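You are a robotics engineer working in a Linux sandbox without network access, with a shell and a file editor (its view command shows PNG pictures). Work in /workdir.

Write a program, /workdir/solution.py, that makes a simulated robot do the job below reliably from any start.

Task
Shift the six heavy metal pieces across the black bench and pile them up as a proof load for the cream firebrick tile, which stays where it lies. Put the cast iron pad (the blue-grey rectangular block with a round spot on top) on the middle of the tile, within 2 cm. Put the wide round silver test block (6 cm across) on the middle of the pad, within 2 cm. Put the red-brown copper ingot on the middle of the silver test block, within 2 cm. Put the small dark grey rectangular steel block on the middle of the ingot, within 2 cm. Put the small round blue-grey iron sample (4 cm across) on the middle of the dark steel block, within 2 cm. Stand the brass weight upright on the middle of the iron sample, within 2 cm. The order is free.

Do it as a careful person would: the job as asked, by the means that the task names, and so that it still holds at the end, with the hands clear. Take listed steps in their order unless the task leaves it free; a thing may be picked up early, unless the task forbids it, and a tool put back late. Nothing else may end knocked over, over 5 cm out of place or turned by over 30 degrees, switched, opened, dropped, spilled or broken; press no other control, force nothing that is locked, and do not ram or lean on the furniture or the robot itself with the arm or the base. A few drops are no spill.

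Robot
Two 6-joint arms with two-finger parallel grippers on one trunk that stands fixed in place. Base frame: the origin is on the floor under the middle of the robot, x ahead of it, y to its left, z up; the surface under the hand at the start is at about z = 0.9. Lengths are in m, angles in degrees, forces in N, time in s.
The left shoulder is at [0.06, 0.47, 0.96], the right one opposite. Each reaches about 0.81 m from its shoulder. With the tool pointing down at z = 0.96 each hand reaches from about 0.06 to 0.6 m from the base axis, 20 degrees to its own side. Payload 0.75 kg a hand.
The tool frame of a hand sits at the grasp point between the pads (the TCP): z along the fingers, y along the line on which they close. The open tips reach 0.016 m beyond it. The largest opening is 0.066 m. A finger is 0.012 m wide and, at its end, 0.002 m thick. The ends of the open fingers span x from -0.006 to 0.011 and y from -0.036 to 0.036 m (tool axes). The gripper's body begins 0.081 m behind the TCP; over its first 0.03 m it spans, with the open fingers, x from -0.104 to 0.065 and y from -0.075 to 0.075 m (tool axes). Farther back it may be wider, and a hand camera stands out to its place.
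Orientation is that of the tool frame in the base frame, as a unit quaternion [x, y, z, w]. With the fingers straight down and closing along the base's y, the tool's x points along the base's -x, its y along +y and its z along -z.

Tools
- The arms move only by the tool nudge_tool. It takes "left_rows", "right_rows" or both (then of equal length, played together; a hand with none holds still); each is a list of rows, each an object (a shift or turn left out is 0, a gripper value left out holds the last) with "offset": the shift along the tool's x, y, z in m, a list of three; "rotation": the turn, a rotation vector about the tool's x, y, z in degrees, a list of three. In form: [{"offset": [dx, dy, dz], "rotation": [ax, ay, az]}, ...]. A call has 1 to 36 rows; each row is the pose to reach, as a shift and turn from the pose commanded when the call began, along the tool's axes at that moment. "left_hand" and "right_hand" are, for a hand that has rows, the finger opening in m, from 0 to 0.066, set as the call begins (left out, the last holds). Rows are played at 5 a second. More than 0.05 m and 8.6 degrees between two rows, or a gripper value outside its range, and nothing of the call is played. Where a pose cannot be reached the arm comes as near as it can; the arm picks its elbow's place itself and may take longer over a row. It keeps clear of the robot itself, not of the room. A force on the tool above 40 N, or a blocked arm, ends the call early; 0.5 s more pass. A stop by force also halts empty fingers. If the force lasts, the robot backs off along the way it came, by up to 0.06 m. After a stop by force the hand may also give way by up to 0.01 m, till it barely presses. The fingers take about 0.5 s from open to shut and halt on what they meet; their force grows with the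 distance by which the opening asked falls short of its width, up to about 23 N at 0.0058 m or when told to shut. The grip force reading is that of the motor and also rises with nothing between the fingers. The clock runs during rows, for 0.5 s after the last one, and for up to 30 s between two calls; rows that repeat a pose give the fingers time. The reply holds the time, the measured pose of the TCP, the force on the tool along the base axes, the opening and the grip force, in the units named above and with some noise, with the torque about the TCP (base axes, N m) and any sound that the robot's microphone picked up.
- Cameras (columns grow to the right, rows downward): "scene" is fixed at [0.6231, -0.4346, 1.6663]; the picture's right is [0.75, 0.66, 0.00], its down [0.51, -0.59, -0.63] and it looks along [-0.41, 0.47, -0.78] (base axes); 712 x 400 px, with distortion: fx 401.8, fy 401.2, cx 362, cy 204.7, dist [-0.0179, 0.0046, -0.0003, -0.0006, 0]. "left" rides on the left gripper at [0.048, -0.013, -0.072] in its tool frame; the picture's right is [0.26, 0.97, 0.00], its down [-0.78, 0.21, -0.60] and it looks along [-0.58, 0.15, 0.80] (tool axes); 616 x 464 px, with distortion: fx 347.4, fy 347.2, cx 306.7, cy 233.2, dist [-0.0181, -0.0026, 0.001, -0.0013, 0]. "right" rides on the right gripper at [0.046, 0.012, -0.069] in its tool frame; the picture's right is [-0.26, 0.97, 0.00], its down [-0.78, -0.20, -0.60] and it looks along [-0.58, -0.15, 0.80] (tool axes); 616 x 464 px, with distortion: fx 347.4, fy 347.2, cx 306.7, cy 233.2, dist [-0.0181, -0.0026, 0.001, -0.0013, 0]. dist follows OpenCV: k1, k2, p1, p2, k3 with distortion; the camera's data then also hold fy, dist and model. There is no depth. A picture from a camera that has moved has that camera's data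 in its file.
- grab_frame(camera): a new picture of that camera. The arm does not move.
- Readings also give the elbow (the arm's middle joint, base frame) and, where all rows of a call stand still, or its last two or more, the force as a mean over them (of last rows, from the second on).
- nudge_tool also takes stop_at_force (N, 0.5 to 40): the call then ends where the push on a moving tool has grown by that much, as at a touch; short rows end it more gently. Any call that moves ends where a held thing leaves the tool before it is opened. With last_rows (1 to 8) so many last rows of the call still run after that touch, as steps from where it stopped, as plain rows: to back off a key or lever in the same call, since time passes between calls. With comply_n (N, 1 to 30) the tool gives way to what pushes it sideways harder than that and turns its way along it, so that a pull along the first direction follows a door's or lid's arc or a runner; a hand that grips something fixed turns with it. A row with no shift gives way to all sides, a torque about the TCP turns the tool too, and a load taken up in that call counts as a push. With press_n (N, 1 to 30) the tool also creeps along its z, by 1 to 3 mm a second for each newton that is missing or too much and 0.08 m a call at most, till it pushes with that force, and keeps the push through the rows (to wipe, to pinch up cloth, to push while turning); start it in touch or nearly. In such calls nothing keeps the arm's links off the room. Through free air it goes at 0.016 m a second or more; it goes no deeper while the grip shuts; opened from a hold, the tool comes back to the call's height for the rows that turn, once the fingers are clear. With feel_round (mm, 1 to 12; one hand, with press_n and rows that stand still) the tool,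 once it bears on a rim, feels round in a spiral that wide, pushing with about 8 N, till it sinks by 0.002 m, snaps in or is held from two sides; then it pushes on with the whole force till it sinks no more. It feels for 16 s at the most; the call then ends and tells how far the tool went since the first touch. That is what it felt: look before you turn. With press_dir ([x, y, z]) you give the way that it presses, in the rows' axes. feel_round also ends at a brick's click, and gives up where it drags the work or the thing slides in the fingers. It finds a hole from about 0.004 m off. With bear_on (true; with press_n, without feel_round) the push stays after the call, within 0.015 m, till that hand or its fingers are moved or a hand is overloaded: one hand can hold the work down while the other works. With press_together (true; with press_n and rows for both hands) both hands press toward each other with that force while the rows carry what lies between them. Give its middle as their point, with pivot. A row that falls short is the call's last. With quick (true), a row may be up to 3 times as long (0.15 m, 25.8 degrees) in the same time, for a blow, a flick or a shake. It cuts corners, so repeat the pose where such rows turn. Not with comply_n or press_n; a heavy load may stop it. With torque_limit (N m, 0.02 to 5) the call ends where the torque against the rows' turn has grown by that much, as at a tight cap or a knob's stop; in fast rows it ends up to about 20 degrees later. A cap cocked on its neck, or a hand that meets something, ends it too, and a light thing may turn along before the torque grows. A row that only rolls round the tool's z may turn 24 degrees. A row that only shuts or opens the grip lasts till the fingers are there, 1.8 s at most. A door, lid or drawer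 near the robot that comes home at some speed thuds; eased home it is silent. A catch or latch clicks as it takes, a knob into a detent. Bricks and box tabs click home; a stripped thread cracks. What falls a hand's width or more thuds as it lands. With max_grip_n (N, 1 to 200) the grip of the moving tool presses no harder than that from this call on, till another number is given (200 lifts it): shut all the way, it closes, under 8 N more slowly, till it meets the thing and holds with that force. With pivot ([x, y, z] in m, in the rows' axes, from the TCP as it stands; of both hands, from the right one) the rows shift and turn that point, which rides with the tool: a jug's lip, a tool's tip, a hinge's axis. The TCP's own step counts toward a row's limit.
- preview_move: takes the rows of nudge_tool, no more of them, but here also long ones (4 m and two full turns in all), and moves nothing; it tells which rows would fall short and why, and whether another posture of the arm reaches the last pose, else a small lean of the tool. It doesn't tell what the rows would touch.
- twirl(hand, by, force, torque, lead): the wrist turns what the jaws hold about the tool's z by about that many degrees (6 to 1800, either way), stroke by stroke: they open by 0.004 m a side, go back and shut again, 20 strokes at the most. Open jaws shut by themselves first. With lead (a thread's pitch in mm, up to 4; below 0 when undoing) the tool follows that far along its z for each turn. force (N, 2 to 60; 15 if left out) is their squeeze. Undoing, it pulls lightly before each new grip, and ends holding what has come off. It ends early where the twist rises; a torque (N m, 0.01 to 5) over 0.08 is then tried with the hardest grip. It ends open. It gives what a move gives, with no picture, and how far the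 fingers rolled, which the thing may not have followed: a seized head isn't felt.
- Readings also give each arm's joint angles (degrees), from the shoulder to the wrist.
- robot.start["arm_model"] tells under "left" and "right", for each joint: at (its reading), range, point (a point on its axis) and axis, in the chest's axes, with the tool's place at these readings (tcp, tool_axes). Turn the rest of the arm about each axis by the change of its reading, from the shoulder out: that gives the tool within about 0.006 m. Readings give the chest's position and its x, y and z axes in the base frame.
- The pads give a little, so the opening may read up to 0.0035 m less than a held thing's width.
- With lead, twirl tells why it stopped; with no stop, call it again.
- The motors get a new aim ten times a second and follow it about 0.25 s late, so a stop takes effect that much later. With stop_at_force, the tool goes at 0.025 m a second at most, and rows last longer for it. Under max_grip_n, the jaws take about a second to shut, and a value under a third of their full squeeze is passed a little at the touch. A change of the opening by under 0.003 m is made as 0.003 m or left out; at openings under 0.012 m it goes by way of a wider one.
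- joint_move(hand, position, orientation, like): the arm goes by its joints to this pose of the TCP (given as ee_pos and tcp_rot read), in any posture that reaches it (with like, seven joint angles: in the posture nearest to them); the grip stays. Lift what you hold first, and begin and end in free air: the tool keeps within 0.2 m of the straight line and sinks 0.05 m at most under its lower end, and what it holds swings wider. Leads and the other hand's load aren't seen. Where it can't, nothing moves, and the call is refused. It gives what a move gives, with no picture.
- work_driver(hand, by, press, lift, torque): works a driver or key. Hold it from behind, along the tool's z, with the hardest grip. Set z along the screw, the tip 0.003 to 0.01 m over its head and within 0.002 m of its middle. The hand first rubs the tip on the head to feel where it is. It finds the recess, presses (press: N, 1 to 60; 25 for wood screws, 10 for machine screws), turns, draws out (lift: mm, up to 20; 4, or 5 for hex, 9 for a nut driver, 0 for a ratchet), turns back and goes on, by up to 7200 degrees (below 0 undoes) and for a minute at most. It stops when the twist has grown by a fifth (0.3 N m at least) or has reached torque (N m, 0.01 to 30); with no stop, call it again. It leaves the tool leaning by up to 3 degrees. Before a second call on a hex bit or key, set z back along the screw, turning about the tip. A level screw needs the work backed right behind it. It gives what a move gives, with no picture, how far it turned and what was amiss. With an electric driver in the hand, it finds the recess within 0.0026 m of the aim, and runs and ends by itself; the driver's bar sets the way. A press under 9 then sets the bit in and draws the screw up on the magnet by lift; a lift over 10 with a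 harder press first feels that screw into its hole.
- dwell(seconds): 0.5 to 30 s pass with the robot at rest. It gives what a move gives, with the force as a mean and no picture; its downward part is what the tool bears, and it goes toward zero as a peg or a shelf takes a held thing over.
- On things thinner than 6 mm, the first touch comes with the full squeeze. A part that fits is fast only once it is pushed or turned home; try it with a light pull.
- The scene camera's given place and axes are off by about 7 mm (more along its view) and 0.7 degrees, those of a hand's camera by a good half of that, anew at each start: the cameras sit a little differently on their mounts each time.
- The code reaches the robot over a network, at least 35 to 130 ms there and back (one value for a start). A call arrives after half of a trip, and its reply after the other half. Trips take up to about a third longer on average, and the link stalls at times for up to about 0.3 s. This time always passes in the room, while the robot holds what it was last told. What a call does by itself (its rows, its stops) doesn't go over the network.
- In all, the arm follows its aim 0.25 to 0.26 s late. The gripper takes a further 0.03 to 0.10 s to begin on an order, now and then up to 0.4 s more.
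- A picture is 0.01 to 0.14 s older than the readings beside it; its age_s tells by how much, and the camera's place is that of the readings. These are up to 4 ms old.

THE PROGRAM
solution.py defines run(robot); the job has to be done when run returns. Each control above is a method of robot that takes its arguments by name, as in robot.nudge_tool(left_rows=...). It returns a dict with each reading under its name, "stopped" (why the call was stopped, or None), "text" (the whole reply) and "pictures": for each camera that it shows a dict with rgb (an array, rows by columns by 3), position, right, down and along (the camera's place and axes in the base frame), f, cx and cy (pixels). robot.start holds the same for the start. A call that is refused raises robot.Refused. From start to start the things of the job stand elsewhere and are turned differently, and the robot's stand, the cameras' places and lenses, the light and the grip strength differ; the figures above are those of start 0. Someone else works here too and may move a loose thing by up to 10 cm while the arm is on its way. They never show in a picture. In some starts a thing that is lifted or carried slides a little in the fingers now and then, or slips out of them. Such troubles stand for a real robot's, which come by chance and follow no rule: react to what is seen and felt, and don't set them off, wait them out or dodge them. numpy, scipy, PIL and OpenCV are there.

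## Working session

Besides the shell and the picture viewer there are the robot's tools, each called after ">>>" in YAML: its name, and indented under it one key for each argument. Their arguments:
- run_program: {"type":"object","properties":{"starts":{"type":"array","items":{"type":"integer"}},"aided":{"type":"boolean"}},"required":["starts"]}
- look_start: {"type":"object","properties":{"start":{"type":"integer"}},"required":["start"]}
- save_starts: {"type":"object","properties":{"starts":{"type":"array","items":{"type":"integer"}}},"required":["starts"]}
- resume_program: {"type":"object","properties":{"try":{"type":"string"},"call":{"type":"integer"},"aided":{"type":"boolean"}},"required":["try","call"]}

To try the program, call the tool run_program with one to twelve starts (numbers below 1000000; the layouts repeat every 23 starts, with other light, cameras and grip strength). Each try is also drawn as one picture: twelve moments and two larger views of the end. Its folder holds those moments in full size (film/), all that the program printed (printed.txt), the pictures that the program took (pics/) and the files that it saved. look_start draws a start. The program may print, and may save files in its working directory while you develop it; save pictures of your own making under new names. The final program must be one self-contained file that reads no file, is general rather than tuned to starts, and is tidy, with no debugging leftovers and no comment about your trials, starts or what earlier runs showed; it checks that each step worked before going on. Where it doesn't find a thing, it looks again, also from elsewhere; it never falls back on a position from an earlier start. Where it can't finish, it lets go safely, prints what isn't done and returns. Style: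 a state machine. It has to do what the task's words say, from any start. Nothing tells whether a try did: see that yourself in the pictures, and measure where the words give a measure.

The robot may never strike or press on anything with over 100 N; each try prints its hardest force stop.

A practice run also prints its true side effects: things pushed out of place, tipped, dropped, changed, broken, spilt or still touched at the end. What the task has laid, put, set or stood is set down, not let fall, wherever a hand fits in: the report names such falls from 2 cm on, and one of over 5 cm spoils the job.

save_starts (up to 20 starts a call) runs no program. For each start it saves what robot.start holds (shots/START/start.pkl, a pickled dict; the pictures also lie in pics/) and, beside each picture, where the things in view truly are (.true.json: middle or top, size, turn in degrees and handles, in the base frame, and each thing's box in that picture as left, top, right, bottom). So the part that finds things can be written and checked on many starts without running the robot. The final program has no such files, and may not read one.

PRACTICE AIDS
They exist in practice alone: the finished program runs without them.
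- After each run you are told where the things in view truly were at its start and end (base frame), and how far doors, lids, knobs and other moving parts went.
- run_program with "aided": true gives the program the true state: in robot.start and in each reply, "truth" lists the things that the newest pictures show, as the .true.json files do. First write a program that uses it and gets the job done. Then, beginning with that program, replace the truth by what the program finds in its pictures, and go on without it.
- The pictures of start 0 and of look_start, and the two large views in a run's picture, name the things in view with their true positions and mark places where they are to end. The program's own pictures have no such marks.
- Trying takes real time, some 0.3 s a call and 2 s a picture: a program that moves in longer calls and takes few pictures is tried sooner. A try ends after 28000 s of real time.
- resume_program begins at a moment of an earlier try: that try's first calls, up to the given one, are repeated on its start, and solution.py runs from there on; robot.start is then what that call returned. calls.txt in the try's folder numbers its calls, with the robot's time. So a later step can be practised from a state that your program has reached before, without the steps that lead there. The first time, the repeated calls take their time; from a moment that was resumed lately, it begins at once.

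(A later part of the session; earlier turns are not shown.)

```bash
cd /workdir; ls; wc -l src/*.py; cat dev/mk.sh; cat dev/tail.py
```

```text
dev
pics
runs
shots
solution.py
src
start0
   455 src/1_geometry.py
   369 src/2_vision.py
   391 src/3_belief.py
   549 src/4_planning.py
   219 src/5_motion.py
   425 src/6_job.py
  2408 total
#!/bin/bash
cd /workdir; cat src/[0-9]*.py dev/tail.py > solution.py; python -c "import solution" && echo built


# ---- development only
import pickle, time, traceback
np.set_printoptions(suppress=True, precision=1, linewidth=200)
class Rec:
    def __init__(s, r): s.r = r; s.start = r.start; s.Refused = r.Refused; s.log = [('start', {}, r.start)]
    def __getattr__(s, n):
        def f(**k):
            if len(s.log) > 900: raise SystemError('call budget')
            try: out = getattr(s.r, n)(**k)
            except s.Refused as e: s.log.append((n, k, str(e))); raise
            s.log.append((n, k, out)); return out
        return f
TRACE = []; LAG = []; SNAPS = {}
def D(*a): TRACE.append(' '.join(map(str, a)))
def instrument():
    global fit_held
    def wrap(name):
        f = getattr(Job, name)
        def g(self):
            SNAPS.setdefault((len(self.robot.log) - 1, name), snap(self)); D('==', name, '#%d' % len(self.robot.log), 't=%.0f' % max([e[2].get('time_s', 0) for e in self.robot.log[-4:] if isinstance(e[2], dict)] + [0])); out = f(self)
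            if name == 'choose' and out is State.APPROACH:
                t = self.transfer; T = t.piece.frame @ t.pick.grip
                D('  plan', t.piece.kind.name, t.hand.side, 'cost %.1f' % t.cost, 'yaw %.0f tilt %.0f' % (np.arctan2(-T[0, 1], T[1, 1]) / DEG, np.arcsin(-t.pick.grip[2, 0]) / DEG), 'imb %.1f open %.0f' % (imbalance(t.piece.kind, t.pick.grip), 1000 * t.pick.opening), 'stroke', 1000 * t.pick.stroke, 'to', t.goal.support.kind.name if t.goal.support else 1000 * t.goal.base[:2, 3], '' if upright(t.start) and upright(t.end) else 'TIPPED %s -> %s lean %.0f %.0f.' % (t.start[:3, 2].round(2), t.end[:3, 2].round(2), np.arccos(-T[2, 2]) / DEG, np.arccos(-(t.end @ t.pick.grip)[2, 2]) / DEG))
            if name == 'search': D('  found', self.sought.kind.name, self.sought.known, 1000 * np.r_[self.sought.place, self.sought.level], 10 * self.sought.frame[:3, 2])
            if name in ('survey', 'inspect'): D('  world', *['%s %s' % (t.kind.name.split()[0], 1000 * np.r_[t.place, t.level]) for t in self.world.known()], 1000 * self.world.microscope)
            return out
        setattr(Job, name, g)
    for s in State:
        if s is not State.DONE: wrap(s.name.lower())
    sb = Job.setback
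    def setback(self, m, s): D('!!', m); return sb(m, s)
    Job.setback = setback
    lk = Job.look
    def look(self, sought=None):
        rel = lambda: {t: carried(np.linalg.inv(self.hand.tool), t.frame[None, :3, 3])[0] for t in self.world.known()}
        a = rel(); g = self.held; s = lk(self, sought); b = rel()
        o = ['%s:%s%s' % (k.name[:3] + k.name.split()[-1][:1], v.name[0], '%.1f' % (1000 * np.linalg.norm(b[t] - a[t])) if t in a and t in b and v is Sight.SEEN else '') for k, v in s.items() if v is not Sight.OUT_OF_VIEW for t in [self.world.things[k]]]
        D('  look#%d' % (len(self.robot.log) - 1), *o, '' if g is None else 'grip %s' % (twist_between(np.linalg.inv(g), np.linalg.inv(self.held)) * np.repeat([1000, 1 / DEG], 3)))
        return s
    Job.look = look
    mv = Hand.move
    def move(self, path, pace, opening=None, free=True):
        mv(self, path, pace, opening, free); D('  move', self.side[0], len(path), 'to', 1000 * path[-1][:3, 3], 'miss', 1000 * self.miss(path[-1]), 'ang %.1f' % (gap_between(self.tool, path[-1])[1] / DEG))
    Hand.move = move
    pr = Hand.follow
    def play_rows(self, tools, idle, opening, free):
        before = self.joints; pr(self, tools, idle, opening, free)
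        LAG.append((self.side, before, tools[-1], self.play, self.calibration.load, self.arm.solve(self.command), self.joints, free, self.arm.torques(self.joints, self.calibration.load)))
    Hand.follow = play_rows
    lo = Hand.lower_to_touch
    def lower(self, reach):
        a = self.tool; n = len(self.robot.log); out = lo(self, reach); D('  lowered', 1000 * (self.tool - a)[:3, 3], 'steps', len(self.robot.log) - n, out); return out
    Hand.lower_to_touch = lower
    so = Hand.set_opening
    def set_opening(self, o):
        a = self.tool; so(self, o); D('  opening %.1f -> %.1f' % (1000 * o, 1000 * self.opening), 'moved', 1000 * (self.tool - a)[:3, 3])
    Hand.set_opening = set_opening
def main(rec): Job(rec).run()
def run(robot):
    instrument(); rec = Rec(robot)
    try: main(rec)
    except Exception: D(traceback.format_exc()); print(traceback.format_exc()[-700:])
    finally:
        open('trace.txt', 'w').write('\n'.join(TRACE) + '\n'); pickle.dump(rec.log, open('log.pkl', 'wb')); pickle.dump(LAG, open('lag.pkl', 'wb')); pickle.dump(SNAPS, open('snaps.pkl', 'wb'))
import io, base64, zlib
KINDS = {k.name: k for k in PILE + (MOUNT,)}
class Pk(pickle.Pickler):
    def persistent_id(s, o):
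        if isinstance(o, Kind) and KINDS.get(o.name) is o: return 'K' + o.name
        if hasattr(o, 'Refused') and not isinstance(o, type): return 'R'
        if isinstance(o, type) and globals().get(o.__name__) is o: return 'C' + o.__name__
def snap(job):
    b = io.BytesIO(); Pk(b).dump(job.__dict__); return b.getvalue()
def unsnap(data, robot):
    class U(pickle.Unpickler):
        def persistent_load(s, i): return robot if i == 'R' else KINDS[i[1:]] if i[0] == 'K' else globals()[i[1:]]
    job = Job.__new__(Job); job.__dict__.update(U(io.BytesIO(data)).load()); return job
```

```bash
cd /workdir; cat src/6_job.py
```

```text
# ------------------------------------------------------------------ the job

class State(Enum):
    SURVEY = auto()
    CHOOSE = auto()
    SEARCH = auto()
    APPROACH = auto()
    PUSH = auto()
    GRIP = auto()
    DRAG = auto()
    LIFT = auto()
    PUT_BACK = auto()
    CARRY = auto()
    PUT_ASIDE = auto()
    SET_DOWN = auto()
    RELEASE = auto()
    RECOVER = auto()
    INSPECT = auto()
    GIVE_UP = auto()
    FINISH = auto()
    DONE = auto()


class Job:
    """The state machine. Each state is a method that returns the next state."""
    # Views from in front of the bench: the tool's y, its yaw and its tilt.
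    TOURS = {"right": ((-0.28, 5, -28), (-0.25, 45, -35), (-0.20, 45, -8), (-0.15, 30, -26), (-0.10, 45, -8),
                       (-0.05, 15, -26)),
             "left": ((0.15, -45, -8), (0.05, -45, -8), (0.0, -30, -26), (0.10, -15, -26), (0.25, -45, -17))}
    CLEAR_X, CLEAR_Z = 0.195, 1.16
    CENTRED, ACCEPTED = 0.009, 0.016
    MOST_STEPS, STEPS_TO_QUIT = 260, 25

    def __init__(self, robot):
        self.robot = robot
        self.world = World()
        self.hands = [Hand(robot, side, self.world) for side in ("right", "left")]
        self.planner = Planner(self.world, self.hands)
        self.hand = self.hands[0]
        self.previous = self.transfer = self.sought = self.held = None
        self.placings = Counter()
        self.surveys = self.unconfirmed = self.dead_ends = 0
        self.inspected = self.quitting = False

    def run(self, state=State.SURVEY):
        for step in range(self.MOST_STEPS + self.STEPS_TO_QUIT):
            if state is State.DONE:
                break
            if step == self.MOST_STEPS:
                state = self.setback("The job takes too many tries.", State.GIVE_UP)
            try:
                following = getattr(self, state.name.lower())()
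            except Halted as reason:
                following = self.setback(f"A move has ended early: {reason}", State.RECOVER)
            self.previous, state = state, following
        self.report()

    @staticmethod
    def setback(message, state):
        print(message)
        return state

    # ---- what the states share

    @property
    def piece(self):
        return self.transfer.piece

    def pile(self):
        """The tile and the pieces that are in their places on it."""
        things = [self.world.things[kind] for kind in PILE]
        count = 1
        for lower, upper in zip(things, things[1:]):
            tolerance = self.ACCEPTED if self.placings[upper] > 1 or self.world.lying_on(upper) else self.CENTRED
            if not (lower.known and upper.known and upper.standing and abs(upper.level - lower.top) < 0.001
                    and np.linalg.norm(upper.place - lower.place) < tolerance):
                break
            count += 1
        return things[:count]

    def look(self, sought=None):
        """Take a picture; measure the held piece and all else that it shows."""
        hand = self.hand
        view = hand.photograph()
        if self.held is None:
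            return self.world.study(hand.calibration, view, sought=sought)
        grip = fit_held(view, hand.tool, self.piece.kind, self.held)
        if grip is not None:
            self.held = grip
        frame = hand.tool @ np.linalg.inv(self.held)
        solids = [placed(part.solid(-0.002), frame) for part in self.piece.kind.parts]
        sights = self.world.study(hand.calibration, view, solids, self.piece)
        return {**sights, self.piece.kind: Sight.MISSING if grip is None else Sight.SEEN}

    def travel(self, target, opening=FULL_OPENING):
        """Take the hand there on a free path; tells whether there was one."""
        hand = self.hand
        space = Space(self.world, hand.arm)
        if self.held is None:
            path, pace = space.route(hand.tool, target, opening), BRISK
        else:
            load = load_of(self.piece.kind, self.held)
            path, pace, opening = space.route(hand.tool, target, hand.opening, load), LOADED, None
        if path is not None:
            hand.move(path, pace, opening)
        return path is not None

    def rest_pose(self, hand):
        return pose((self.CLEAR_X + 0.05, 1.06 * hand.arm.shoulder[1], self.CLEAR_Z)) @ pointing_down(0, 0)

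    def park(self):
        if not (self.hand.parked or self.travel(self.rest_pose(self.hand))):
            raise Halted("there is no free way to the hand's rest")
        self.hand.parked = True

    def change_to(self, hand):
        if hand is not self.hand:
            self.park()
            self.hand = hand

    def look_at(self, point, used, sought=None):
        """Look at a point from a place not yet used. Gives the sights; none if there is no such place."""
        options = [(cost + (hand is not self.hand), hand, tool) for hand in self.hands for cost, tool in viewpoints(
            Space(self.world, hand.arm), hand.calibration.mount(), point, hand.tool, used)]
        for _, hand, tool in sorted(options, key=lambda option: option[0]):
            self.change_to(hand)
            if self.travel(tool):
                used.append((tool @ hand.calibration.mount())[:3, 3])
                return self.look(sought)
        return {}

    def holding(self):
        """Whether the fingers stand as far apart as the piece is wide."""
        width = grip_width(self.piece.kind, self.transfer.pick.grip)
        return -0.006 < finger_gap(self.hand.opening) - width < 0.004

    # ---- the states

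    def survey(self):
        """Picture the bench from in front of it with one hand after the other."""
        views = {hand: [] for hand in self.hands}
        for hand in self.hands:
            views[hand].append(hand.photograph())
            y = np.clip(hand.tool[1, 3], *(hand.arm.shoulder[1] + [-0.3, 0.3]))
            hand.jump(pose((self.CLEAR_X, y, self.CLEAR_Z)) @ pointing_down(0, 0))
        for hand, other in (self.hands[::-1], self.hands):
            other.move([self.rest_pose(other)], BRISK, FULL_OPENING)
            other.parked = True
            for y, yaw, tilt in self.TOURS[hand.side]:
                turned = pointing_down((yaw + 8 * self.surveys) * DEG, (tilt + 4 * self.surveys) * DEG)
                hand.move([pose((self.CLEAR_X, y - 0.03 * self.surveys, self.CLEAR_Z)) @ turned], BRISK, FULL_OPENING)
                views[hand].append(hand.photograph())
        self.hand = self.hands[0]
        self.surveys += 1
        ready = all([hand.calibration.find_mount(views[hand]) for hand in self.hands])
        for hand in self.hands:
            ready &= self.world.survey(hand.calibration, views[hand])
        if ready and self.world.microscope_known:
            return State.CHOOSE
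        return self.setback("The survey has not shown enough.", State.SURVEY if self.surveys < 3 else State.GIVE_UP)

    def choose(self):
        """Decide on the next transfer, once all that it depends on has been seen."""
        if self.quitting:
            return State.FINISH
        pile = self.pile()
        rest = [self.world.things[kind] for kind in PILE[len(pile):]]
        for thing in (pile[-1], *rest):
            if not thing.known or thing.doubts > 0 and thing in (pile[-1], *rest[:1]):
                self.sought = thing
                return State.SEARCH
        if not rest:
            return State.FINISH if self.inspected else State.INSPECT
        in_the_way = [thing for thing in self.world.lying_on(pile[-1]) + self.world.lying_on(rest[0])
                      if thing is not rest[0]]
        if in_the_way:
            piece = max(in_the_way, key=lambda thing: thing.level)
            transfers = self.planner.best(piece, piece.frame, self.planner.spots(piece))
            self.transfer = min(transfers, key=by_cost, default=None)
        else:
            piece = rest[0]
            self.transfer = self.planner.next_transfer(piece, Goal(pile[-1]))
        if self.transfer is not None:
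            return State.APPROACH
        self.dead_ends += 1
        self.sought = piece
        return self.setback(f"There is no way to move the {piece.kind.name}.",
                            State.SEARCH if self.dead_ends < 4 else State.GIVE_UP)

    def search(self):
        """Look for a thing where it was last, and then all over the bench."""
        thing, used = self.sought, []
        spots = self.world.open_spots()
        if thing.known:
            spots.sort(key=lambda spot: np.linalg.norm(spot[:2] - thing.place))
            for _ in range(3):
                if self.look_at(np.r_[thing.place, thing.top], used, thing).get(thing.kind) is Sight.SEEN:
                    return State.CHOOSE
            thing.known = False
        for spot in 2 * spots:
            self.look_at(spot, used, thing)
            if thing.known:
                return State.CHOOSE
        return self.setback(f"The {thing.kind.name} is nowhere to be seen.", State.GIVE_UP)

    def approach(self):
        """Bring the open fingers round the piece, with a look at each stage."""
        hand, piece, pick = self.transfer.hand, self.piece, self.transfer.pick
        planned = self.transfer.start
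        self.change_to(hand)
        if not self.travel(shifted(planned @ pick.grip, pick.hover), pick.opening):
            self.planner.note_failure(self.transfer)
            return self.setback(f"There is no free way to the {piece.kind.name}.", State.CHOOSE)
        tips = carried(planned @ pick.grip, np.array([[0.004, 0, 0.016]]))[0, 2]
        near = min(0.6, (piece.body_top - tips + 0.008) / pick.hover[2])
        trouble = self.check_piece(planned, True)
        for share in (near, 0):
            if trouble is None:
                target = shifted(piece.frame @ pick.grip, share * pick.hover)
                hand.move([target], GENTLE, free=share > 0)
                if share == 0 and hand.miss(target) @ unit(pick.hover) < -0.005:
                    self.planner.note_failure(self.transfer)
                    trouble = f"The fingers have not got round the {piece.kind.name}."
                    break
                trouble = self.check_piece(planned, False)
            if trouble is None:
                hand.settle(shifted(piece.frame @ pick.grip, share * pick.hover), 0.0015 if share else 0.0025)
        if trouble is None:
            return State.PUSH if pick.pushing else State.GRIP
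        hand.move([shifted(planned @ pick.grip, pick.hover)], GENTLE)
        return self.setback(trouble, State.CHOOSE)

    def check_piece(self, planned, must_show):
        """Look at the piece, and tell what speaks against going on, if anything."""
        piece, pick = self.piece, self.transfer.pick
        sight = self.look()[piece.kind]
        if (gap_between(planned, piece.frame) > [0.012, 10 * DEG]).any():
            return f"The {piece.kind.name} lies elsewhere than planned."
        if (sight is Sight.MISSING or must_show and sight is not Sight.SEEN) and self.unconfirmed < 2:
            self.unconfirmed += 1
            piece.doubts += 1
            if self.unconfirmed > 1:
                self.planner.note_failure(self.transfer)
            return f"The {piece.kind.name} does not show where it is expected."
        space = Space(self.world, self.hand.arm, piece)
        stroke = sweep((piece.frame @ pick.grip)[None], pick.hover)
        if (space.arm_gaps(stroke, pick.opening) < space.needed - 0.0025).any():
            return f"There is no room for the fingers at the {piece.kind.name}."
        return None

    def push(self):
        hand, piece, pick = self.hand, self.piece, self.transfer.pick
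        self.planner.note_failure(self.transfer)
        piece.put(shifted(piece.frame, pick.stroke), piece.level, 0.006)
        piece.doubts = 1
        hand.move([shifted(hand.tool, pick.stroke + 0.003 * unit(pick.stroke))], SLIDING, free=False)
        hand.move([shifted(hand.tool, pick.hover - 0.006 * unit(pick.stroke))], GENTLE)
        self.look()
        return State.CHOOSE

    def grip(self):
        hand, pick = self.hand, self.transfer.pick
        grip = np.linalg.inv(self.piece.frame) @ hand.tool
        hand.set_opening(0.0)
        if not self.holding():
            hand.set_opening(pick.opening)
            hand.move([shifted(hand.tool, pick.hover)], GENTLE)
            self.planner.note_failure(self.transfer)
            self.piece.doubts += 1
            return self.setback(f"The fingers have not closed on the {self.piece.kind.name}.", State.CHOOSE)
        across = pick.grip[:3, 1]
        point = carried(grip, GRIP_POINT[None])[0]
        self.held = shifted(grip, -(point @ across) * across)
        self.transfer = replace(self.transfer, start=self.piece.frame)
        self.piece.known, self.unconfirmed = False, 0
        return State.DRAG if self.transfer.dragged else State.LIFT

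    def drag(self):
        self.hand.move([shifted(self.hand.tool, self.transfer.pick.stroke)], SLIDING, free=False)
        return State.RELEASE

    def lift(self):
        hand, name = self.hand, self.piece.kind.name
        hand.calibration.load = self.piece.kind.mass
        target = shifted(hand.tool, self.transfer.pick.stroke)
        hand.move([target], GENTLE)
        if not self.holding():
            return self.setback(f"The {name} has not come up.", State.RECOVER)
        if hand.miss(target)[2] > ABOVE / 2:
            return self.setback(f"The arm has not raised the {name}.", State.PUT_BACK)
        self.look()
        return State.CARRY

    def put_back(self):
        """The piece has not come away: leave it where it lay, to plan anew."""
        hand, transfer = self.hand, self.transfer
        self.planner.note_failure(transfer)
        if not transfer.dragged:
            burden = hand.arm.burden(hand.joints, self.piece.kind.mass)
            hand.arm.strength = np.clip(burden - 0.2, 10.6, hand.arm.strength)
            hand.move([transfer.start @ self.held], GENTLE, free=False)
        self.transfer = replace(transfer, goal=self.origin(),
                                setting=Setting(np.eye(4), transfer.pick.opening, transfer.pick.hover))
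        return State.RELEASE

    def origin(self):
        """Where the held piece has come from."""
        return Goal(base=self.transfer.start, base_level=self.piece.level)

    def target(self, height=0.0):
        """The tool's pose with the held piece this high over its goal."""
        return shifted(self.transfer.end @ self.held, height * Z)

    def bring_over(self, goal):
        """Carry the piece till it hangs over the goal; tells whether there was a way."""
        hand = self.hand
        setting = best_setting(Space(self.world, hand.arm), self.piece.kind, self.held, goal, hand.tool)
        if setting is None:
            return False
        self.transfer = replace(self.transfer, goal=goal, setting=setting)
        return self.travel(self.target(ABOVE))

    def carry(self):
        if not self.quitting and self.bring_over(self.transfer.goal):
            return State.SET_DOWN
        self.planner.note_failure(self.transfer)
        return self.setback(f"The {self.piece.kind.name} can't be taken to its goal.", State.PUT_ASIDE)

    def put_aside(self):
        """Take the held piece to a free place on the bench instead."""
        hand, kind = self.hand, self.piece.kind
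        frame = hand.tool @ np.linalg.inv(self.held)
        goals = sorted(self.planner.spots(self.piece), key=lambda goal: gap_between(goal.base, frame)[0])
        if any(self.bring_over(goal) for goal in (*goals, self.origin())):
            return State.SET_DOWN
        descent = line(hand.tool, on_level(hand.tool, BENCH), 0.002, DEG)
        gaps = Space(self.world, hand.arm).all_gaps(descent, hand.opening, load_of(kind, self.held))
        hand.move([descent[np.argmax(gaps.min(axis=1) < 0.005)]], GENTLE)
        hand.lower_to_touch(0.03)
        setting = Setting(np.eye(4), release_opening(kind, self.held), HOVER * Z)
        self.transfer = replace(self.transfer, goal=Goal(base=frame), setting=setting)
        return State.RELEASE

    def set_down(self):
        """Bring the piece down in stages, and last by feel."""
        hand, name, support = self.hand, self.piece.kind.name, self.transfer.goal.support
        for height in (0.012, 0.004):
            if not self.holding():
                return self.setback(f"The {name} has left the fingers.", State.RECOVER)
            planned = self.target()
            sights = self.look()
            if support and sights[support.kind] is Sight.MISSING and support.doubts > 1:
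                hand.move([shifted(planned, ABOVE * Z)], GENTLE)
                return self.setback(f"The {support.kind.name} does not show under the {name}.", State.PUT_ASIDE)
            if (gap_between(planned, self.target()) > [0.015, 12 * DEG]).any():
                hand.move([shifted(planned, ABOVE * Z)], GENTLE)
                return self.setback(f"The {name} hangs otherwise than planned.", State.CARRY)
            hand.move([self.target(height)], GENTLE)
            hand.settle(self.target(height), 0.0015)
        if not hand.lower_to_touch(0.016):
            hand.move([self.target(ABOVE)], GENTLE)
            if support:
                support.doubts += 1
            return self.setback(f"Nothing bears the {name} where it should.", State.PUT_ASIDE)
        return State.RELEASE

    def let_go(self, level, deviation):
        """Note that the piece is no longer held, and about where it lies."""
        self.piece.put(self.hand.tool @ np.linalg.inv(self.held), level, deviation)
        self.piece.doubts = 1
        self.held, self.hand.calibration.load, self.inspected = None, 0.0, False

    def release(self):
        hand, transfer = self.hand, self.transfer
        self.let_go(transfer.goal.level, 0.003)
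        self.placings[self.piece] += transfer.goal.support is not None
        hand.set_opening(transfer.setting.opening)
        hand.move([shifted(hand.tool, transfer.setting.retreat)], GENTLE)
        self.look()
        return State.CHOOSE

    def recover(self):
        """After a stop: find out whether the piece is still held, and back away from what is near."""
        hand = self.hand
        if self.held is not None and not self.holding():
            print(f"The {self.piece.kind.name} has slipped out.")
            self.let_go(BENCH, 0.01)
        hand.anchor()
        if self.held is not None and self.previous in (State.DRAG, State.LIFT):
            return State.PUT_BACK
        space = Space(self.world, hand.arm)
        load = None if self.held is None else load_of(self.piece.kind, self.held)
        near = (space.all_gaps(hand.tool[None], hand.opening, load) < space.passing).any()
        if near and self.previous is not State.RECOVER:
            ways = ABOVE * np.array([-hand.tool[:3, 2], Z])
            costs = space.stroke_costs(sweep(np.array([hand.tool] * 2), ways), hand.opening, load)
            hand.move([shifted(hand.tool, ways[costs.argmin()])], GENTLE, free=False)
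        if not (self.world.microscope_known or self.quitting):
            return State.SURVEY
        return State.CHOOSE if self.held is None else State.CARRY

    def inspect(self):
        """Look at the whole pile from the side before calling the job done."""
        top = self.pile()[-1]
        self.look_at(np.r_[top.place, top.level], [])
        self.inspected = True
        return State.CHOOSE

    def give_up(self):
        self.quitting = True
        return State.FINISH if self.held is None else State.PUT_ASIDE

    def finish(self):
        self.park()
        return State.DONE

    def report(self):
        missing = [kind.name for kind in PILE[len(self.pile()):]]
        print("Not on the pile: " + ", ".join(missing) + "." if missing else "The pile is complete.")


def run(robot):
    Job(robot).run()
```

```bash
cd /workdir; cat src/4_planning.py
```

```text
# ------------------------------------------------------------------ planning

HOVER = 0.07
ABOVE = 0.03
TIP_CLEARANCE, BODY_CLEARANCE = 0.004, 0.009
YAWS = np.arange(-180, 180, 15) * DEG
TILTS = np.arange(-60, 61, 10) * DEG
SIDEWAYS = np.outer([-1, 1], np.arange(70, 111, 10)).ravel() * DEG
OFFSETS = (0, -0.006, 0.006, -0.011, 0.011, -0.018, 0.018)


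def shortfall(value, wanted, scale):
    return (np.maximum(wanted - value, 0) / scale) ** 2


def by_cost(option):
    return option.cost


def opening_for(gap):
    return min(FULL_OPENING, gap / 1.058 + 0.003)


def grip_width(kind, grip):
    """The thing's width along the line on which the fingers close."""
    return kind.body.width if abs(grip[1, 1]) > 0.7 else kind.body.length


def release_opening(kind, grip):
    return opening_for(grip_width(kind, grip) + 0.016)


def imbalance(kind, grip):
    """The cost of holding a thing beside its middle."""
    point = carried(grip, GRIP_POINT[None])[..., 0, :2]
    return (np.linalg.norm(point, axis=-1) * kind.mass / 0.0018) ** 2


def lean(tools):
    """The cost of a leaning hand, from which a thing that slips would tumble."""
    return (np.arccos(np.clip(-tools[..., 2, 2], -1, 1)) / (25 * DEG)) ** 2


def raised(tools, level, most=np.inf):
    """The tool poses so much higher that the hand stays off that level."""
    spheres = hand_spheres(FULL_OPENING)
    clearances = np.where(spheres[:, 2] > -0.03, TIP_CLEARANCE, BODY_CLEARANCE)
    lowest = (carried(tools, spheres[:, :3])[..., 2] - spheres[:, 3] - clearances).min(axis=1)
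    return shifted(tools, np.outer(np.clip(level - lowest, 0, most), Z))


def grips(kind, tilts):
    """Tool poses, in the thing's frame, that hold it; a block also off its middle."""
    body = kind.body
    if body.round:
        choices = product(YAWS, [0], tilts)
    else:
        choices = [(yaw + half_turn, offset, tilt)
                   for yaw, width, span in ((0, body.width, body.length), (np.pi / 2, body.length, body.width))
                   for offset in OFFSETS if width < 0.06 and abs(offset) < span / 2 - 0.006
                   for half_turn, tilt in product((0, np.pi), tilts)]
    yaws, offsets, tilts = np.array(list(choices)).T
    points = pose(np.outer(offsets, X) + kind.grip_height * Z)
    return turn(Z, yaws) @ points @ pointing_down(0, tilts) @ pose(-GRIP_POINT)


def shallowness(kind, grip):
    """The cost of a grip that had to be raised to keep the hand off the bench."""
    return shortfall(kind.grip_height - carried(grip, GRIP_POINT[None])[..., 0, 2], -0.002, 0.004)


def sweep(tools, shifts):
    """For each tool, poses along a shift of its own or one common to all."""
    return pose(np.linspace(0, 1, 5)[:, None] * np.reshape(shifts, (-1, 1, 3))) @ tools[:, None]


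@dataclass
class Load:
    """Points round a gripped thing, in the tool's frame, and the mass that the hand bears."""
    points: np.ndarray
    mass: float


def load_of(kind, grip, lifted=True):
    return Load(carried(np.linalg.inv(grip), kind.hull()), kind.mass * lifted)


class Space:
    """The room that one arm has: the bench, the fixed things and the loose ones."""
    LINK_RADIUS = 0.038

    def __init__(self, world, arm, *without):
        self.world, self.arm = world, arm
        fixed = world.fixed_solids()
        loose = [solid for thing in world.known(*without) for solid in thing.solids()]
        solids = [np.array([[0, 0, 1, -BENCH]])] + fixed + loose
        self.planes = np.vstack(solids).astype(np.float32)
        self.ends = np.cumsum([0] + [len(solid) for solid in solids])
        counts = [1, len(fixed), len(loose)]
        self.needed = np.repeat([0.002, 0.005, 0.001], counts)
        self.wanted = np.repeat([0.002, 0.028, 0.011], counts)
        self.passing = np.repeat([0.018, 0.018, 0.014], counts)
        self.tops = np.array([solid[solid[:, 2] > 0.99, 3].max(initial=-9) for solid in solids]) * -1

    def gaps(self, centres, radii=0.0):
        """For each set of spheres, the least gap to each solid."""
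        flat = centres.reshape(-1, 3).astype(np.float32)
        values = self.planes[:, :3] @ flat.T + self.planes[:, 3:]
        outside = np.array([values[a:b].max(axis=0) for a, b in zip(self.ends, self.ends[1:])])
        outside = outside.reshape(len(self.ends) - 1, *centres.shape[:-1]) - radii
        return np.moveaxis(outside.min(axis=-1), 0, -1)

    def arm_gaps(self, tools, opening):
        spheres = hand_spheres(opening)
        links = self.arm.link_spheres(self.arm.solve(tools))
        return np.minimum(self.gaps(carried(tools, spheres[:, :3]), spheres[:, 3]),
                          self.gaps(links, self.LINK_RADIUS))

    def all_gaps(self, tools, opening, load):
        gaps = self.arm_gaps(tools, opening)
        return gaps if load is None else np.minimum(gaps, self.gaps(carried(tools, load.points)))

    def effort(self, joints, load=None):
        """The cost of an outstretched arm: its friction reads as a force that
        stops it, and its shoulder may be too weak for the load."""
        cost = shortfall(joints[..., 2], 60 * DEG, 6 * DEG)
        if load is None:
            return cost
        return cost + shortfall(self.arm.strength - self.arm.burden(joints, load.mass), 0.7, 0.16)

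    def stroke_costs(self, strokes, opening, load=None):
        """How awkward short, slow strokes are; infinite for those that can't be made.
        A load may stay as near to a thing as it is at the start."""
        joints = self.arm.solve(strokes)
        room = self.arm.room(joints).min(axis=1)
        smooth = np.abs(np.diff(joints, axis=1)).max(axis=(1, 2)) < 0.6
        costs = np.full(len(strokes), np.inf)
        able = np.flatnonzero((room > 2 * DEG) & smooth)
        if len(able):
            gaps = self.arm_gaps(strokes[able], opening).min(axis=1)
            below = strokes[able, :1, 2, 3] > self.tops + 0.012
            free = (gaps > self.needed).all(axis=1)
            if load is not None:
                load_gaps = self.gaps(carried(strokes[able], load.points))
                least = np.minimum(self.needed + 0.002, load_gaps[:, :1] - 0.0003)
                free &= (load_gaps > least).all(axis=(1, 2))
            tight = (shortfall(gaps, self.wanted, 0.55 * self.wanted) * ~below).max(axis=1)
            effort = self.effort(joints[able], load).max(axis=1)
            costs[able[free]] = (2 * tight + effort + shortfall(room[able], 16 * DEG, 10 * DEG))[free]
        return costs

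    def exposure(self, tools, load):
        """How bad it would be to lose the load at these poses: high up, or off the bench."""
        if load is None:
            return np.zeros(len(tools))
        foot = carried(tools, load.points[:1])[:, 0]
        off_bench = (foot[:, :2] < self.world.bench_area()[0] + 0.025).any(axis=1)
        return 12 * np.maximum(foot[:, 2] - BENCH, 0) + 6 * off_bench

    def leg_cost(self, first, second, opening, load, margins, least_room):
        tools = np.r_[[first], line(first, second, 0.012, 5 * DEG)]
        joints = self.arm.solve(tools)
        if self.arm.room(joints).min() < least_room or np.abs(np.diff(joints, axis=0)).max() > 0.35:
            return np.inf
        gaps = self.all_gaps(tools, opening, load)
        if (gaps < margins).any():
            return np.inf
        near = shortfall(gaps, 2 * self.passing, self.passing).max(axis=1)
        unease = near + self.exposure(tools, load) + self.effort(joints, load)
        return self.length(first, second) * (1 + unease.mean()) + 0.03

    @staticmethod
    def length(first, second):
        cosine = ((first[..., :3, :3] * second[..., :3, :3]).sum(axis=(-1, -2)) - 1) / 2
        return np.hypot(np.linalg.norm(first[..., :3, 3] - second[..., :3, 3], axis=-1),
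                        0.08 * np.arccos(np.clip(cosine, -1, 1)))

    def waypoints(self, start, goal, loaded, count):
        """Poses to pass through: beside, behind and over both ends, and some at random."""
        random = np.random.default_rng(count)
        ends = np.array([start, goal])
        towards = (goal - start)[:3, 3] * [1, 1, 0]
        poses = [pose(way + rise * Z) @ end
                 for end, sign in zip(ends, (1, -1))
                 for way in (0 * X, -0.05 * X, sign * 0.11 * unit(towards))
                 for rise in (0, 0.03, 0.06, 0.12, sign * (goal - start)[2, 3])]
        for _ in range(count):
            end = ends[random.integers(2)]
            place = start[:3, 3] + random.uniform(-0.1, 1.1) * (goal - start)[:3, 3]
            place += random.uniform([-0.14, -0.08, -0.05], [0.04, 0.08, 0.15])
            rotation = turn(Z, random.uniform(-np.pi, np.pi) * random.random()) @ end
            if not loaded and random.random() < 0.5:
                rotation = pointing_down(random.uniform(-np.pi, np.pi), random.uniform(-0.4, 0.4))
            poses.append(pose(place, rotation[:3, :3]))
        return np.array(poses)

    def route(self, start, goal, opening, load=None):
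        """The poses to pass from start to goal, in straight legs; None without a way."""
        for count in (50, 250):
            nodes = self.waypoints(start, goal, load is not None, count)
            nodes = nodes[self.arm.room(self.arm.solve(nodes)) > 4 * DEG]
            if len(nodes):
                nodes = nodes[(self.all_gaps(nodes, opening, load) > self.passing).all(axis=1)]
            path = self.search(np.r_[[start, goal], nodes], opening, load, 4 * count)
            if path is not None:
                return path
        return None

    def search(self, nodes, opening, load, rounds):
        """The cheapest way from the first node to the second. A leg is checked
        only once it lies on the way that seems the cheapest."""
        margins = np.minimum(self.passing, self.all_gaps(nodes, opening, load) - 0.0015)
        joints = self.arm.solve(nodes)
        rooms = np.minimum(self.arm.room(joints) - 0.5 * DEG, 1 * DEG)
        unease = self.exposure(nodes, load) + self.effort(joints, load) / 2
        costs = self.length(nodes[:, None], nodes) * (1 + (unease[:, None] + unease) / 2) + 0.03
        costs[np.abs(joints[:, None, 5] - joints[:, 5]) > 175 * DEG] = np.inf
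        checked = np.zeros(costs.shape, bool)
        best, best_cost = None, np.inf
        for _ in range(rounds):
            totals, before = dijkstra(costs, indices=0, return_predecessors=True)
            if 1.15 * totals[1] >= best_cost:
                break
            path = [1]
            while path[-1] != 0:
                path.append(before[path[-1]])
            for a, b in zip(path, path[1:]):
                if not checked[a, b]:
                    checked[a, b] = checked[b, a] = True
                    costs[a, b] = costs[b, a] = self.leg_cost(
                        nodes[a], nodes[b], opening, load, margins[[a, b]].min(axis=0), rooms[[a, b]].min())
            cost = costs[path[1:], path[:-1]].sum()
            if cost < best_cost:
                best, best_cost = nodes[path[-2::-1]], cost
        return best


@dataclass
class Goal:
    """Where a piece is to go: on the middle of another thing, or to a frame on a level."""
    support: Thing = None
    base: np.ndarray = None
    base_level: float = BENCH

    @property
    def level(self):
        return self.support.top if self.support else self.base_level

    @property
    def frame(self):
        if self.support is None:
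            return self.base
        return pose([*self.support.place, self.level]) @ turn(Z, heading(self.support.frame))


@dataclass
class Pick:
    """A way to grip a thing, or to push it. The hand comes from the hover and goes on by the stroke."""
    grip: np.ndarray
    opening: float
    hover: np.ndarray
    cost: float
    stroke: np.ndarray = None
    pushing: bool = False


@dataclass
class Setting:
    """A way to set a held thing down: its frame in that of the goal, and how the hand leaves it."""
    turned: np.ndarray
    opening: float
    retreat: np.ndarray
    cost: float = 0.0


def entries(space, tools, opening):
    """For each tool pose, the cost and the hover of the best straight way in."""
    upward = np.array([0, 0.5, 1])[:, None, None]
    hovers = HOVER * unit(upward * Z - (1 - upward) * tools[:, :3, 2])
    costs = [space.stroke_costs(sweep(tools, hover), opening) for hover in hovers] + upward[:, 0] ** 2 * lean(tools)
    return costs.min(axis=0), hovers[costs.argmin(axis=0), np.arange(len(tools))]


def picks(space, kind, frame, lifted):
    """The best ways to grip a thing that lies at this frame, the best first.
    One that has tipped over may also be taken from its foot or from its side."""
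    from_top, from_side = raised(grips(kind, TILTS), 0), grips(kind, SIDEWAYS)
    from_top = from_top[carried(from_top, GRIP_POINT[None])[:, 0, 2] < kind.body.top + 0.002]
    local = np.r_[from_top, kind.flip @ from_top, from_side]
    flaws = np.r_[np.tile(shallowness(kind, from_top), 2), np.zeros(len(from_side))]
    tools = frame @ local
    able = (tools[:, 2, 2] < -0.45) & (space.arm.room(space.arm.solve(tools)) > 2 * DEG)
    local, tools, flaws = local[able], tools[able], flaws[able]
    widths = np.array([grip_width(kind, grip) for grip in local])
    radial = unit((tools[:, :3, 3] - space.arm.shoulder) * [1, 1, 0])
    unsteady = 1 + 2 * (tools[:, :3, 1] * radial).sum(1) ** 2
    costs = np.full(len(tools), np.inf)
    openings, hovers = np.zeros(len(tools)), np.zeros((len(tools), 3))
    for width in set(widths):
        these = np.flatnonzero(widths == width)
        for opening in sorted({opening_for(width + 2 * side) for side in (0.009, 0.006, 0.004)}):
            cost, hover = entries(space, tools[these], opening)
            cost += shortfall((finger_gap(opening) - width) / 2, 0.009, 0.005) * unsteady[these]
            better = cost < costs[these]
            costs[these[better]], openings[these[better]], hovers[these[better]] = cost[better], opening, hover[better]
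    costs += flaws + (lean(tools) + imbalance(kind, local)) * (1 if lifted else 0.2)
    return [Pick(local[index], openings[index], hovers[index], costs[index])
            for index in np.argsort(costs)[:min(50, np.isfinite(costs).sum())]]


def loaded_costs(space, kind, frame, grip, shifts):
    """How awkward it is to shift a gripped thing from its frame in each of these ways."""
    load = load_of(kind, grip, lifted=shifts[:, 2].any())
    strokes = sweep(np.array([frame @ grip] * len(shifts)), shifts)
    return space.stroke_costs(strokes, opening_for(grip_width(kind, grip)), load)


def lifts(space, kind, frame):
    """The ways to take up a thing that lies at this frame, the best first."""
    result = []
    for pick in picks(space, kind, frame, True):
        rises = ABOVE * np.array([Z, pick.hover / pick.hover[2]])
        costs = loaded_costs(space, kind, frame, pick.grip, rises) / 4 + [0, 0.2]
        if costs.min() < np.inf:
            result.append(replace(pick, cost=pick.cost + costs.min(), stroke=rises[costs.argmin()]))
    return sorted(result, key=by_cost)


def pulls(space, kind, frame):
    """The ways to grip a thing and drag it along the bench."""
    strokes = np.array([length * turn(Z, angle * DEG)[:3, 0]
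                        for length in (0.022, 0.045, 0.08) for angle in (90, 135, 180, 225, 270)])
    for pick in picks(space, kind, frame, False)[:15]:
        costs = (loaded_costs(space, kind, frame, pick.grip, strokes) / 4
                 + space.stroke_costs(sweep(pose(strokes) @ frame @ pick.grip, pick.hover), pick.opening) / 2)
        yield from (replace(pick, cost=pick.cost + cost, stroke=stroke) for cost, stroke in zip(costs, strokes))


def pushes(space, kind, frame):
    """The ways to push a standing thing along the bench with the edges of both fingers."""
    opening = opening_for(0.45 * kind.body.width)
    spheres = hand_spheres(opening)
    tools = raised(pointing_down(np.array([[0], [np.pi]]), TILTS).reshape(-1, 4, 4), 0.002)
    centres = carried(tools, spheres[:, :3])
    low = centres[..., 2] - spheres[:, 3] < kind.height + 0.003
    tools = shifted(tools, np.outer(np.where(low, centres[..., 0] + spheres[:, 3], -1).max(axis=1), -X))
    for way in turn(Z, YAWS[::2] if kind.body.round else YAWS[::6]):
        ahead = way[:3, 0]
        local = shifted(way @ tools, ((kind.hull() @ ahead).min() - 0.003) * ahead)
        costs, hovers = entries(space, frame @ local, opening)
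        for index, length in product(np.argsort(costs)[:4], (0.03, 0.055, 0.09)):
            tool, stroke = frame @ local[index], length * frame[:3, :3] @ ahead
            cost = (space.stroke_costs(sweep(tool[None], stroke), opening, load_of(kind, local[index], False)) / 4
                    + space.stroke_costs(sweep(shifted(tool, stroke)[None], hovers[index]), opening) / 2)
            yield Pick(local[index], opening, hovers[index], costs[index] + cost[0], stroke, pushing=True)


def best_setting(space, kind, grip, goal, coming_from):
    """The best way to set down a thing that is held with this grip; None without one.
    Held from its foot, a piece whose foot is like its top may as well stand on that."""
    turns = turn(Z, YAWS)
    if upright(goal.frame) and grip[2, 2] > 0 and kind.reversible:
        turns = turns @ kind.flip
    tools = raised(goal.frame @ turns @ grip, goal.level, TIP_CLEARANCE)
    opening = release_opening(kind, grip)
    costs = space.stroke_costs(sweep(tools, ABOVE * Z), opening, load_of(kind, grip))
    if costs.min() == np.inf:
        return None
    retreats = HOVER * np.stack([-tools[:, :3, 2], np.tile(Z, (len(tools), 1))])
    leaving = np.array([space.stroke_costs(sweep(tools, shifts), opening) for shifts in retreats])
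    leaving[1] += 0.5
    costs += leaving.min(axis=0) / 2 + lean(tools) - lean(tools).min()
    if goal.support and not (kind.body.round or goal.support.kind.body.round):
        costs += 1.2 * np.sin(YAWS) ** 2
    roll = space.arm.solve(tools)[:, 5] - space.arm.solve(coming_from)[5]
    costs += 0.8 * (roll / np.pi) ** 2
    index = costs.argmin()
    if costs[index] == np.inf:
        return None
    return Setting(turns[index], opening, retreats[leaving[:, index].argmin(), index], costs[index])


def free_spots(space, kind, shoulders, keep_clear=()):
    """Some clear places on the bench, those that the shoulders reach well first."""
    low, high = space.world.bench_area()
    radius = np.hypot(kind.body.length, kind.body.width) / 2
    spots = np.mgrid[low[0] + radius + 0.015:high[0]:0.01, low[1] + radius + 0.015:high[1]:0.01].reshape(2, -1).T
    points = np.c_[spots, np.full(len(spots), BENCH)][:, None] + np.outer([0.01, 0.04], Z)
    clear = space.gaps(points)[:, 1:].min(axis=1) - radius
    reach = np.linalg.norm(spots[:, None] - np.array(shoulders)[:, :2], axis=2).max(axis=1)
    for place in keep_clear:
        clear = np.minimum(clear, np.linalg.norm(spots - place, axis=1) - 0.09)
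    costs = shortfall(clear, 0.05, 0.02) + shortfall(-reach, -0.45, 0.08)
    result = []
    for index in np.argsort(costs):
        if clear[index] > 0.012 and all(np.linalg.norm(spots[index] - spot) > 0.03 for spot in result):
            result.append(spots[index])
        if len(result) == 8:
            break
    return result


@dataclass
class Transfer:
    """One piece's way from where it lies to a goal."""
    hand: object
    piece: Thing
    start: np.ndarray
    pick: Pick
    goal: Goal
    setting: Setting
    cost: float

    @property
    def dragged(self):
        return abs(self.pick.stroke[2]) < 0.001

    @property
    def end(self):
        return self.goal.frame @ self.setting.turned


class Planner:
    """Chooses the hand and the grip. Where the direct way is awkward, it sets the
    piece down on the bench in between, slides it free, or clears a neighbour away."""
    AWKWARD, VERY_AWKWARD, HOPELESS = 3.0, 5.5, 12.0
    EXTRA_TRANSFER = 1.6

    def __init__(self, world, hands):
        self.world, self.hands = world, hands
        self.failures = []

    def note_failure(self, transfer):
        self.failures.append((transfer.hand, transfer.start @ transfer.pick.grip))

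    def surcharge(self, hand, tool):
        """The cost of fetching a parked hand, and of a grip like one that has failed."""
        return 0.4 * hand.parked + 2 * sum(other is hand and (gap_between(tool, failed) < [0.015, 12 * DEG]).all()
                                           for other, failed in self.failures)

    def best(self, piece, frame, goals, cleared=None):
        """For each goal that it can be carried to, the piece's best transfer."""
        kind, result = piece.kind, {}
        for hand in self.hands:
            space = Space(self.world, hand.arm, piece, cleared)
            for pick, (index, goal) in product(lifts(space, kind, frame), enumerate(goals)):
                cost = pick.cost + self.surcharge(hand, frame @ pick.grip)
                if goal.support:
                    cost += imbalance(kind, pick.grip)
                if index in result and cost >= result[index].cost:
                    continue
                setting = best_setting(space, kind, pick.grip, goal, frame @ pick.grip)
                if setting and (index not in result or cost + setting.cost < result[index].cost):
                    result[index] = Transfer(hand, piece, frame, pick, goal, setting, cost + setting.cost)
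        return list(result.values())

    def spots(self, piece, *keep_clear):
        shoulders = [hand.arm.shoulder for hand in self.hands]
        space = Space(self.world, self.hands[0].arm, piece)
        return [Goal(base=pose([*spot, BENCH])) for spot in free_spots(space, piece.kind, shoulders, keep_clear)]

    def stops(self, piece):
        """The goals at which a piece may be gripped anew. A round one that does
        not stand may be laid on its side there, pointing another way."""
        if piece.standing:
            return self.spots(piece)
        sides = turn(Z, YAWS[::2]) @ piece.kind.tilted(X, 90 * DEG) if piece.kind.body.round else ()
        return [Goal(base=spot.base @ side) for spot, side in product(self.spots(piece)[:2], sides)]

    def slides(self, piece, means):
        """For each stroke along the bench by these means, the piece's best transfer."""
        kind, frame, result = piece.kind, piece.frame, {}
        least = self.world.bench_area()[0] + kind.body.length / 2 + 0.008
        for hand in self.hands:
            for pick in means(Space(self.world, hand.arm, piece), kind, frame):
                key, cost = pick.stroke.tobytes(), pick.cost + self.surcharge(hand, frame @ pick.grip)
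                to_beat = result[key].cost if key in result else np.inf
                if cost < to_beat and (piece.place + pick.stroke[:2] > least).all():
                    result[key] = Transfer(hand, piece, frame, pick, Goal(base=shifted(frame, pick.stroke)),
                                           Setting(np.eye(4), pick.opening, pick.hover), cost)
        return sorted(result.values(), key=by_cost)

    def next_transfer(self, piece, goal):
        """The first transfer on the piece's best way to its goal; None without a way.
        A piece that has tumbled is first stood on the bench."""
        goals = [goal] if piece.standing else self.spots(piece)[:3]
        finishes = {}

        def finish(frame):
            key = frame.round(3).tobytes()
            if key not in finishes:
                finishes[key] = min((last.cost for last in self.best(piece, frame, goals)), default=np.inf)
            return finishes[key] + self.EXTRA_TRANSFER

        def ways(frame, cleared=None):
            """The whole cost and the first transfer of each way from this frame."""
            found = [(first.cost, first) for first in self.best(piece, frame, goals, cleared)]
            if least(found) > self.AWKWARD:
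                for first in sorted(self.best(piece, frame, self.stops(piece), cleared), key=by_cost):
                    if first.cost + self.EXTRA_TRANSFER < least(found):
                        found.append((first.cost + finish(first.end), first))
            return found

        def least(found):
            return min((cost for cost, _ in found), default=np.inf)

        def consider(slides):
            for first in slides:
                if first.cost + self.EXTRA_TRANSFER < least(options) - 1:
                    options.append((first.cost + self.EXTRA_TRANSFER + least(ways(first.end)), first))

        options = ways(piece.frame)
        if least(options) > self.VERY_AWKWARD and piece.level == BENCH:
            consider(self.slides(piece, pulls))
            for other in self.world.known(piece):
                if (other.kind in PILE[1:] and other.level == BENCH and not self.world.lying_on(other)
                        and np.linalg.norm(other.place - piece.place) < 0.11):
                    rest = self.EXTRA_TRANSFER + least(ways(piece.frame, other))
                    if rest < least(options):
                        options += [(first.cost + rest, first)
                                    for first in self.best(other, other.frame, self.spots(other, piece.place))]
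        if least(options) > self.HOPELESS and piece.level == BENCH and piece.standing:
            consider(self.slides(piece, pushes))
        return min(options, key=lambda option: option[0])[1] if least(options) < np.inf else None


def viewpoints(space, mount, point, present, used):
    """Costs and tool poses that show the point clear of the fingers, the best three.
    Those near a camera place that has been used come last."""
    sight = mount[:3, :3] @ unit(np.array([0, -0.33, 1]))
    rotations = pointing_down(YAWS[:, None], np.arange(-45, 31, 15) * DEG).reshape(-1, 4, 4)
    tools = np.concatenate([pose(point) @ rotations @ pose(-distance * sight - mount[:3, 3])
                            for distance in (0.2, 0.26, 0.33)])
    tools = tools[space.arm.room(space.arm.solve(tools)) > 6 * DEG]
    if len(tools):
        tools = tools[(space.arm_gaps(tools, FULL_OPENING) > space.passing + 0.012).all(axis=1)]
    eyes = (tools @ mount)[:, :3, 3]
    around = point + 0.025 * np.array([X, Y, -X, -Y])
    blockers = [solid for solid in space.world.blockers()
                if (solid[:, :3] @ point + solid[:, 3]).max() > 0.012]
    distances = np.linalg.norm(eyes - point, axis=1)
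    costs = (((eyes - point)[:, 2] / distances - 0.85) / 0.15) ** 2 + 8 * distances
    costs += 2 * space.length(tools, present) + 3 * sum(hidden(spot, eyes, blockers) for spot in around) / 4
    costs += space.effort(space.arm.solve(tools))
    for eye in used:
        costs += shortfall(np.linalg.norm(eyes - eye, axis=1), 0.16, 0.08)
    return [(costs[index], tools[index]) for index in np.argsort(costs)[:3]]
```

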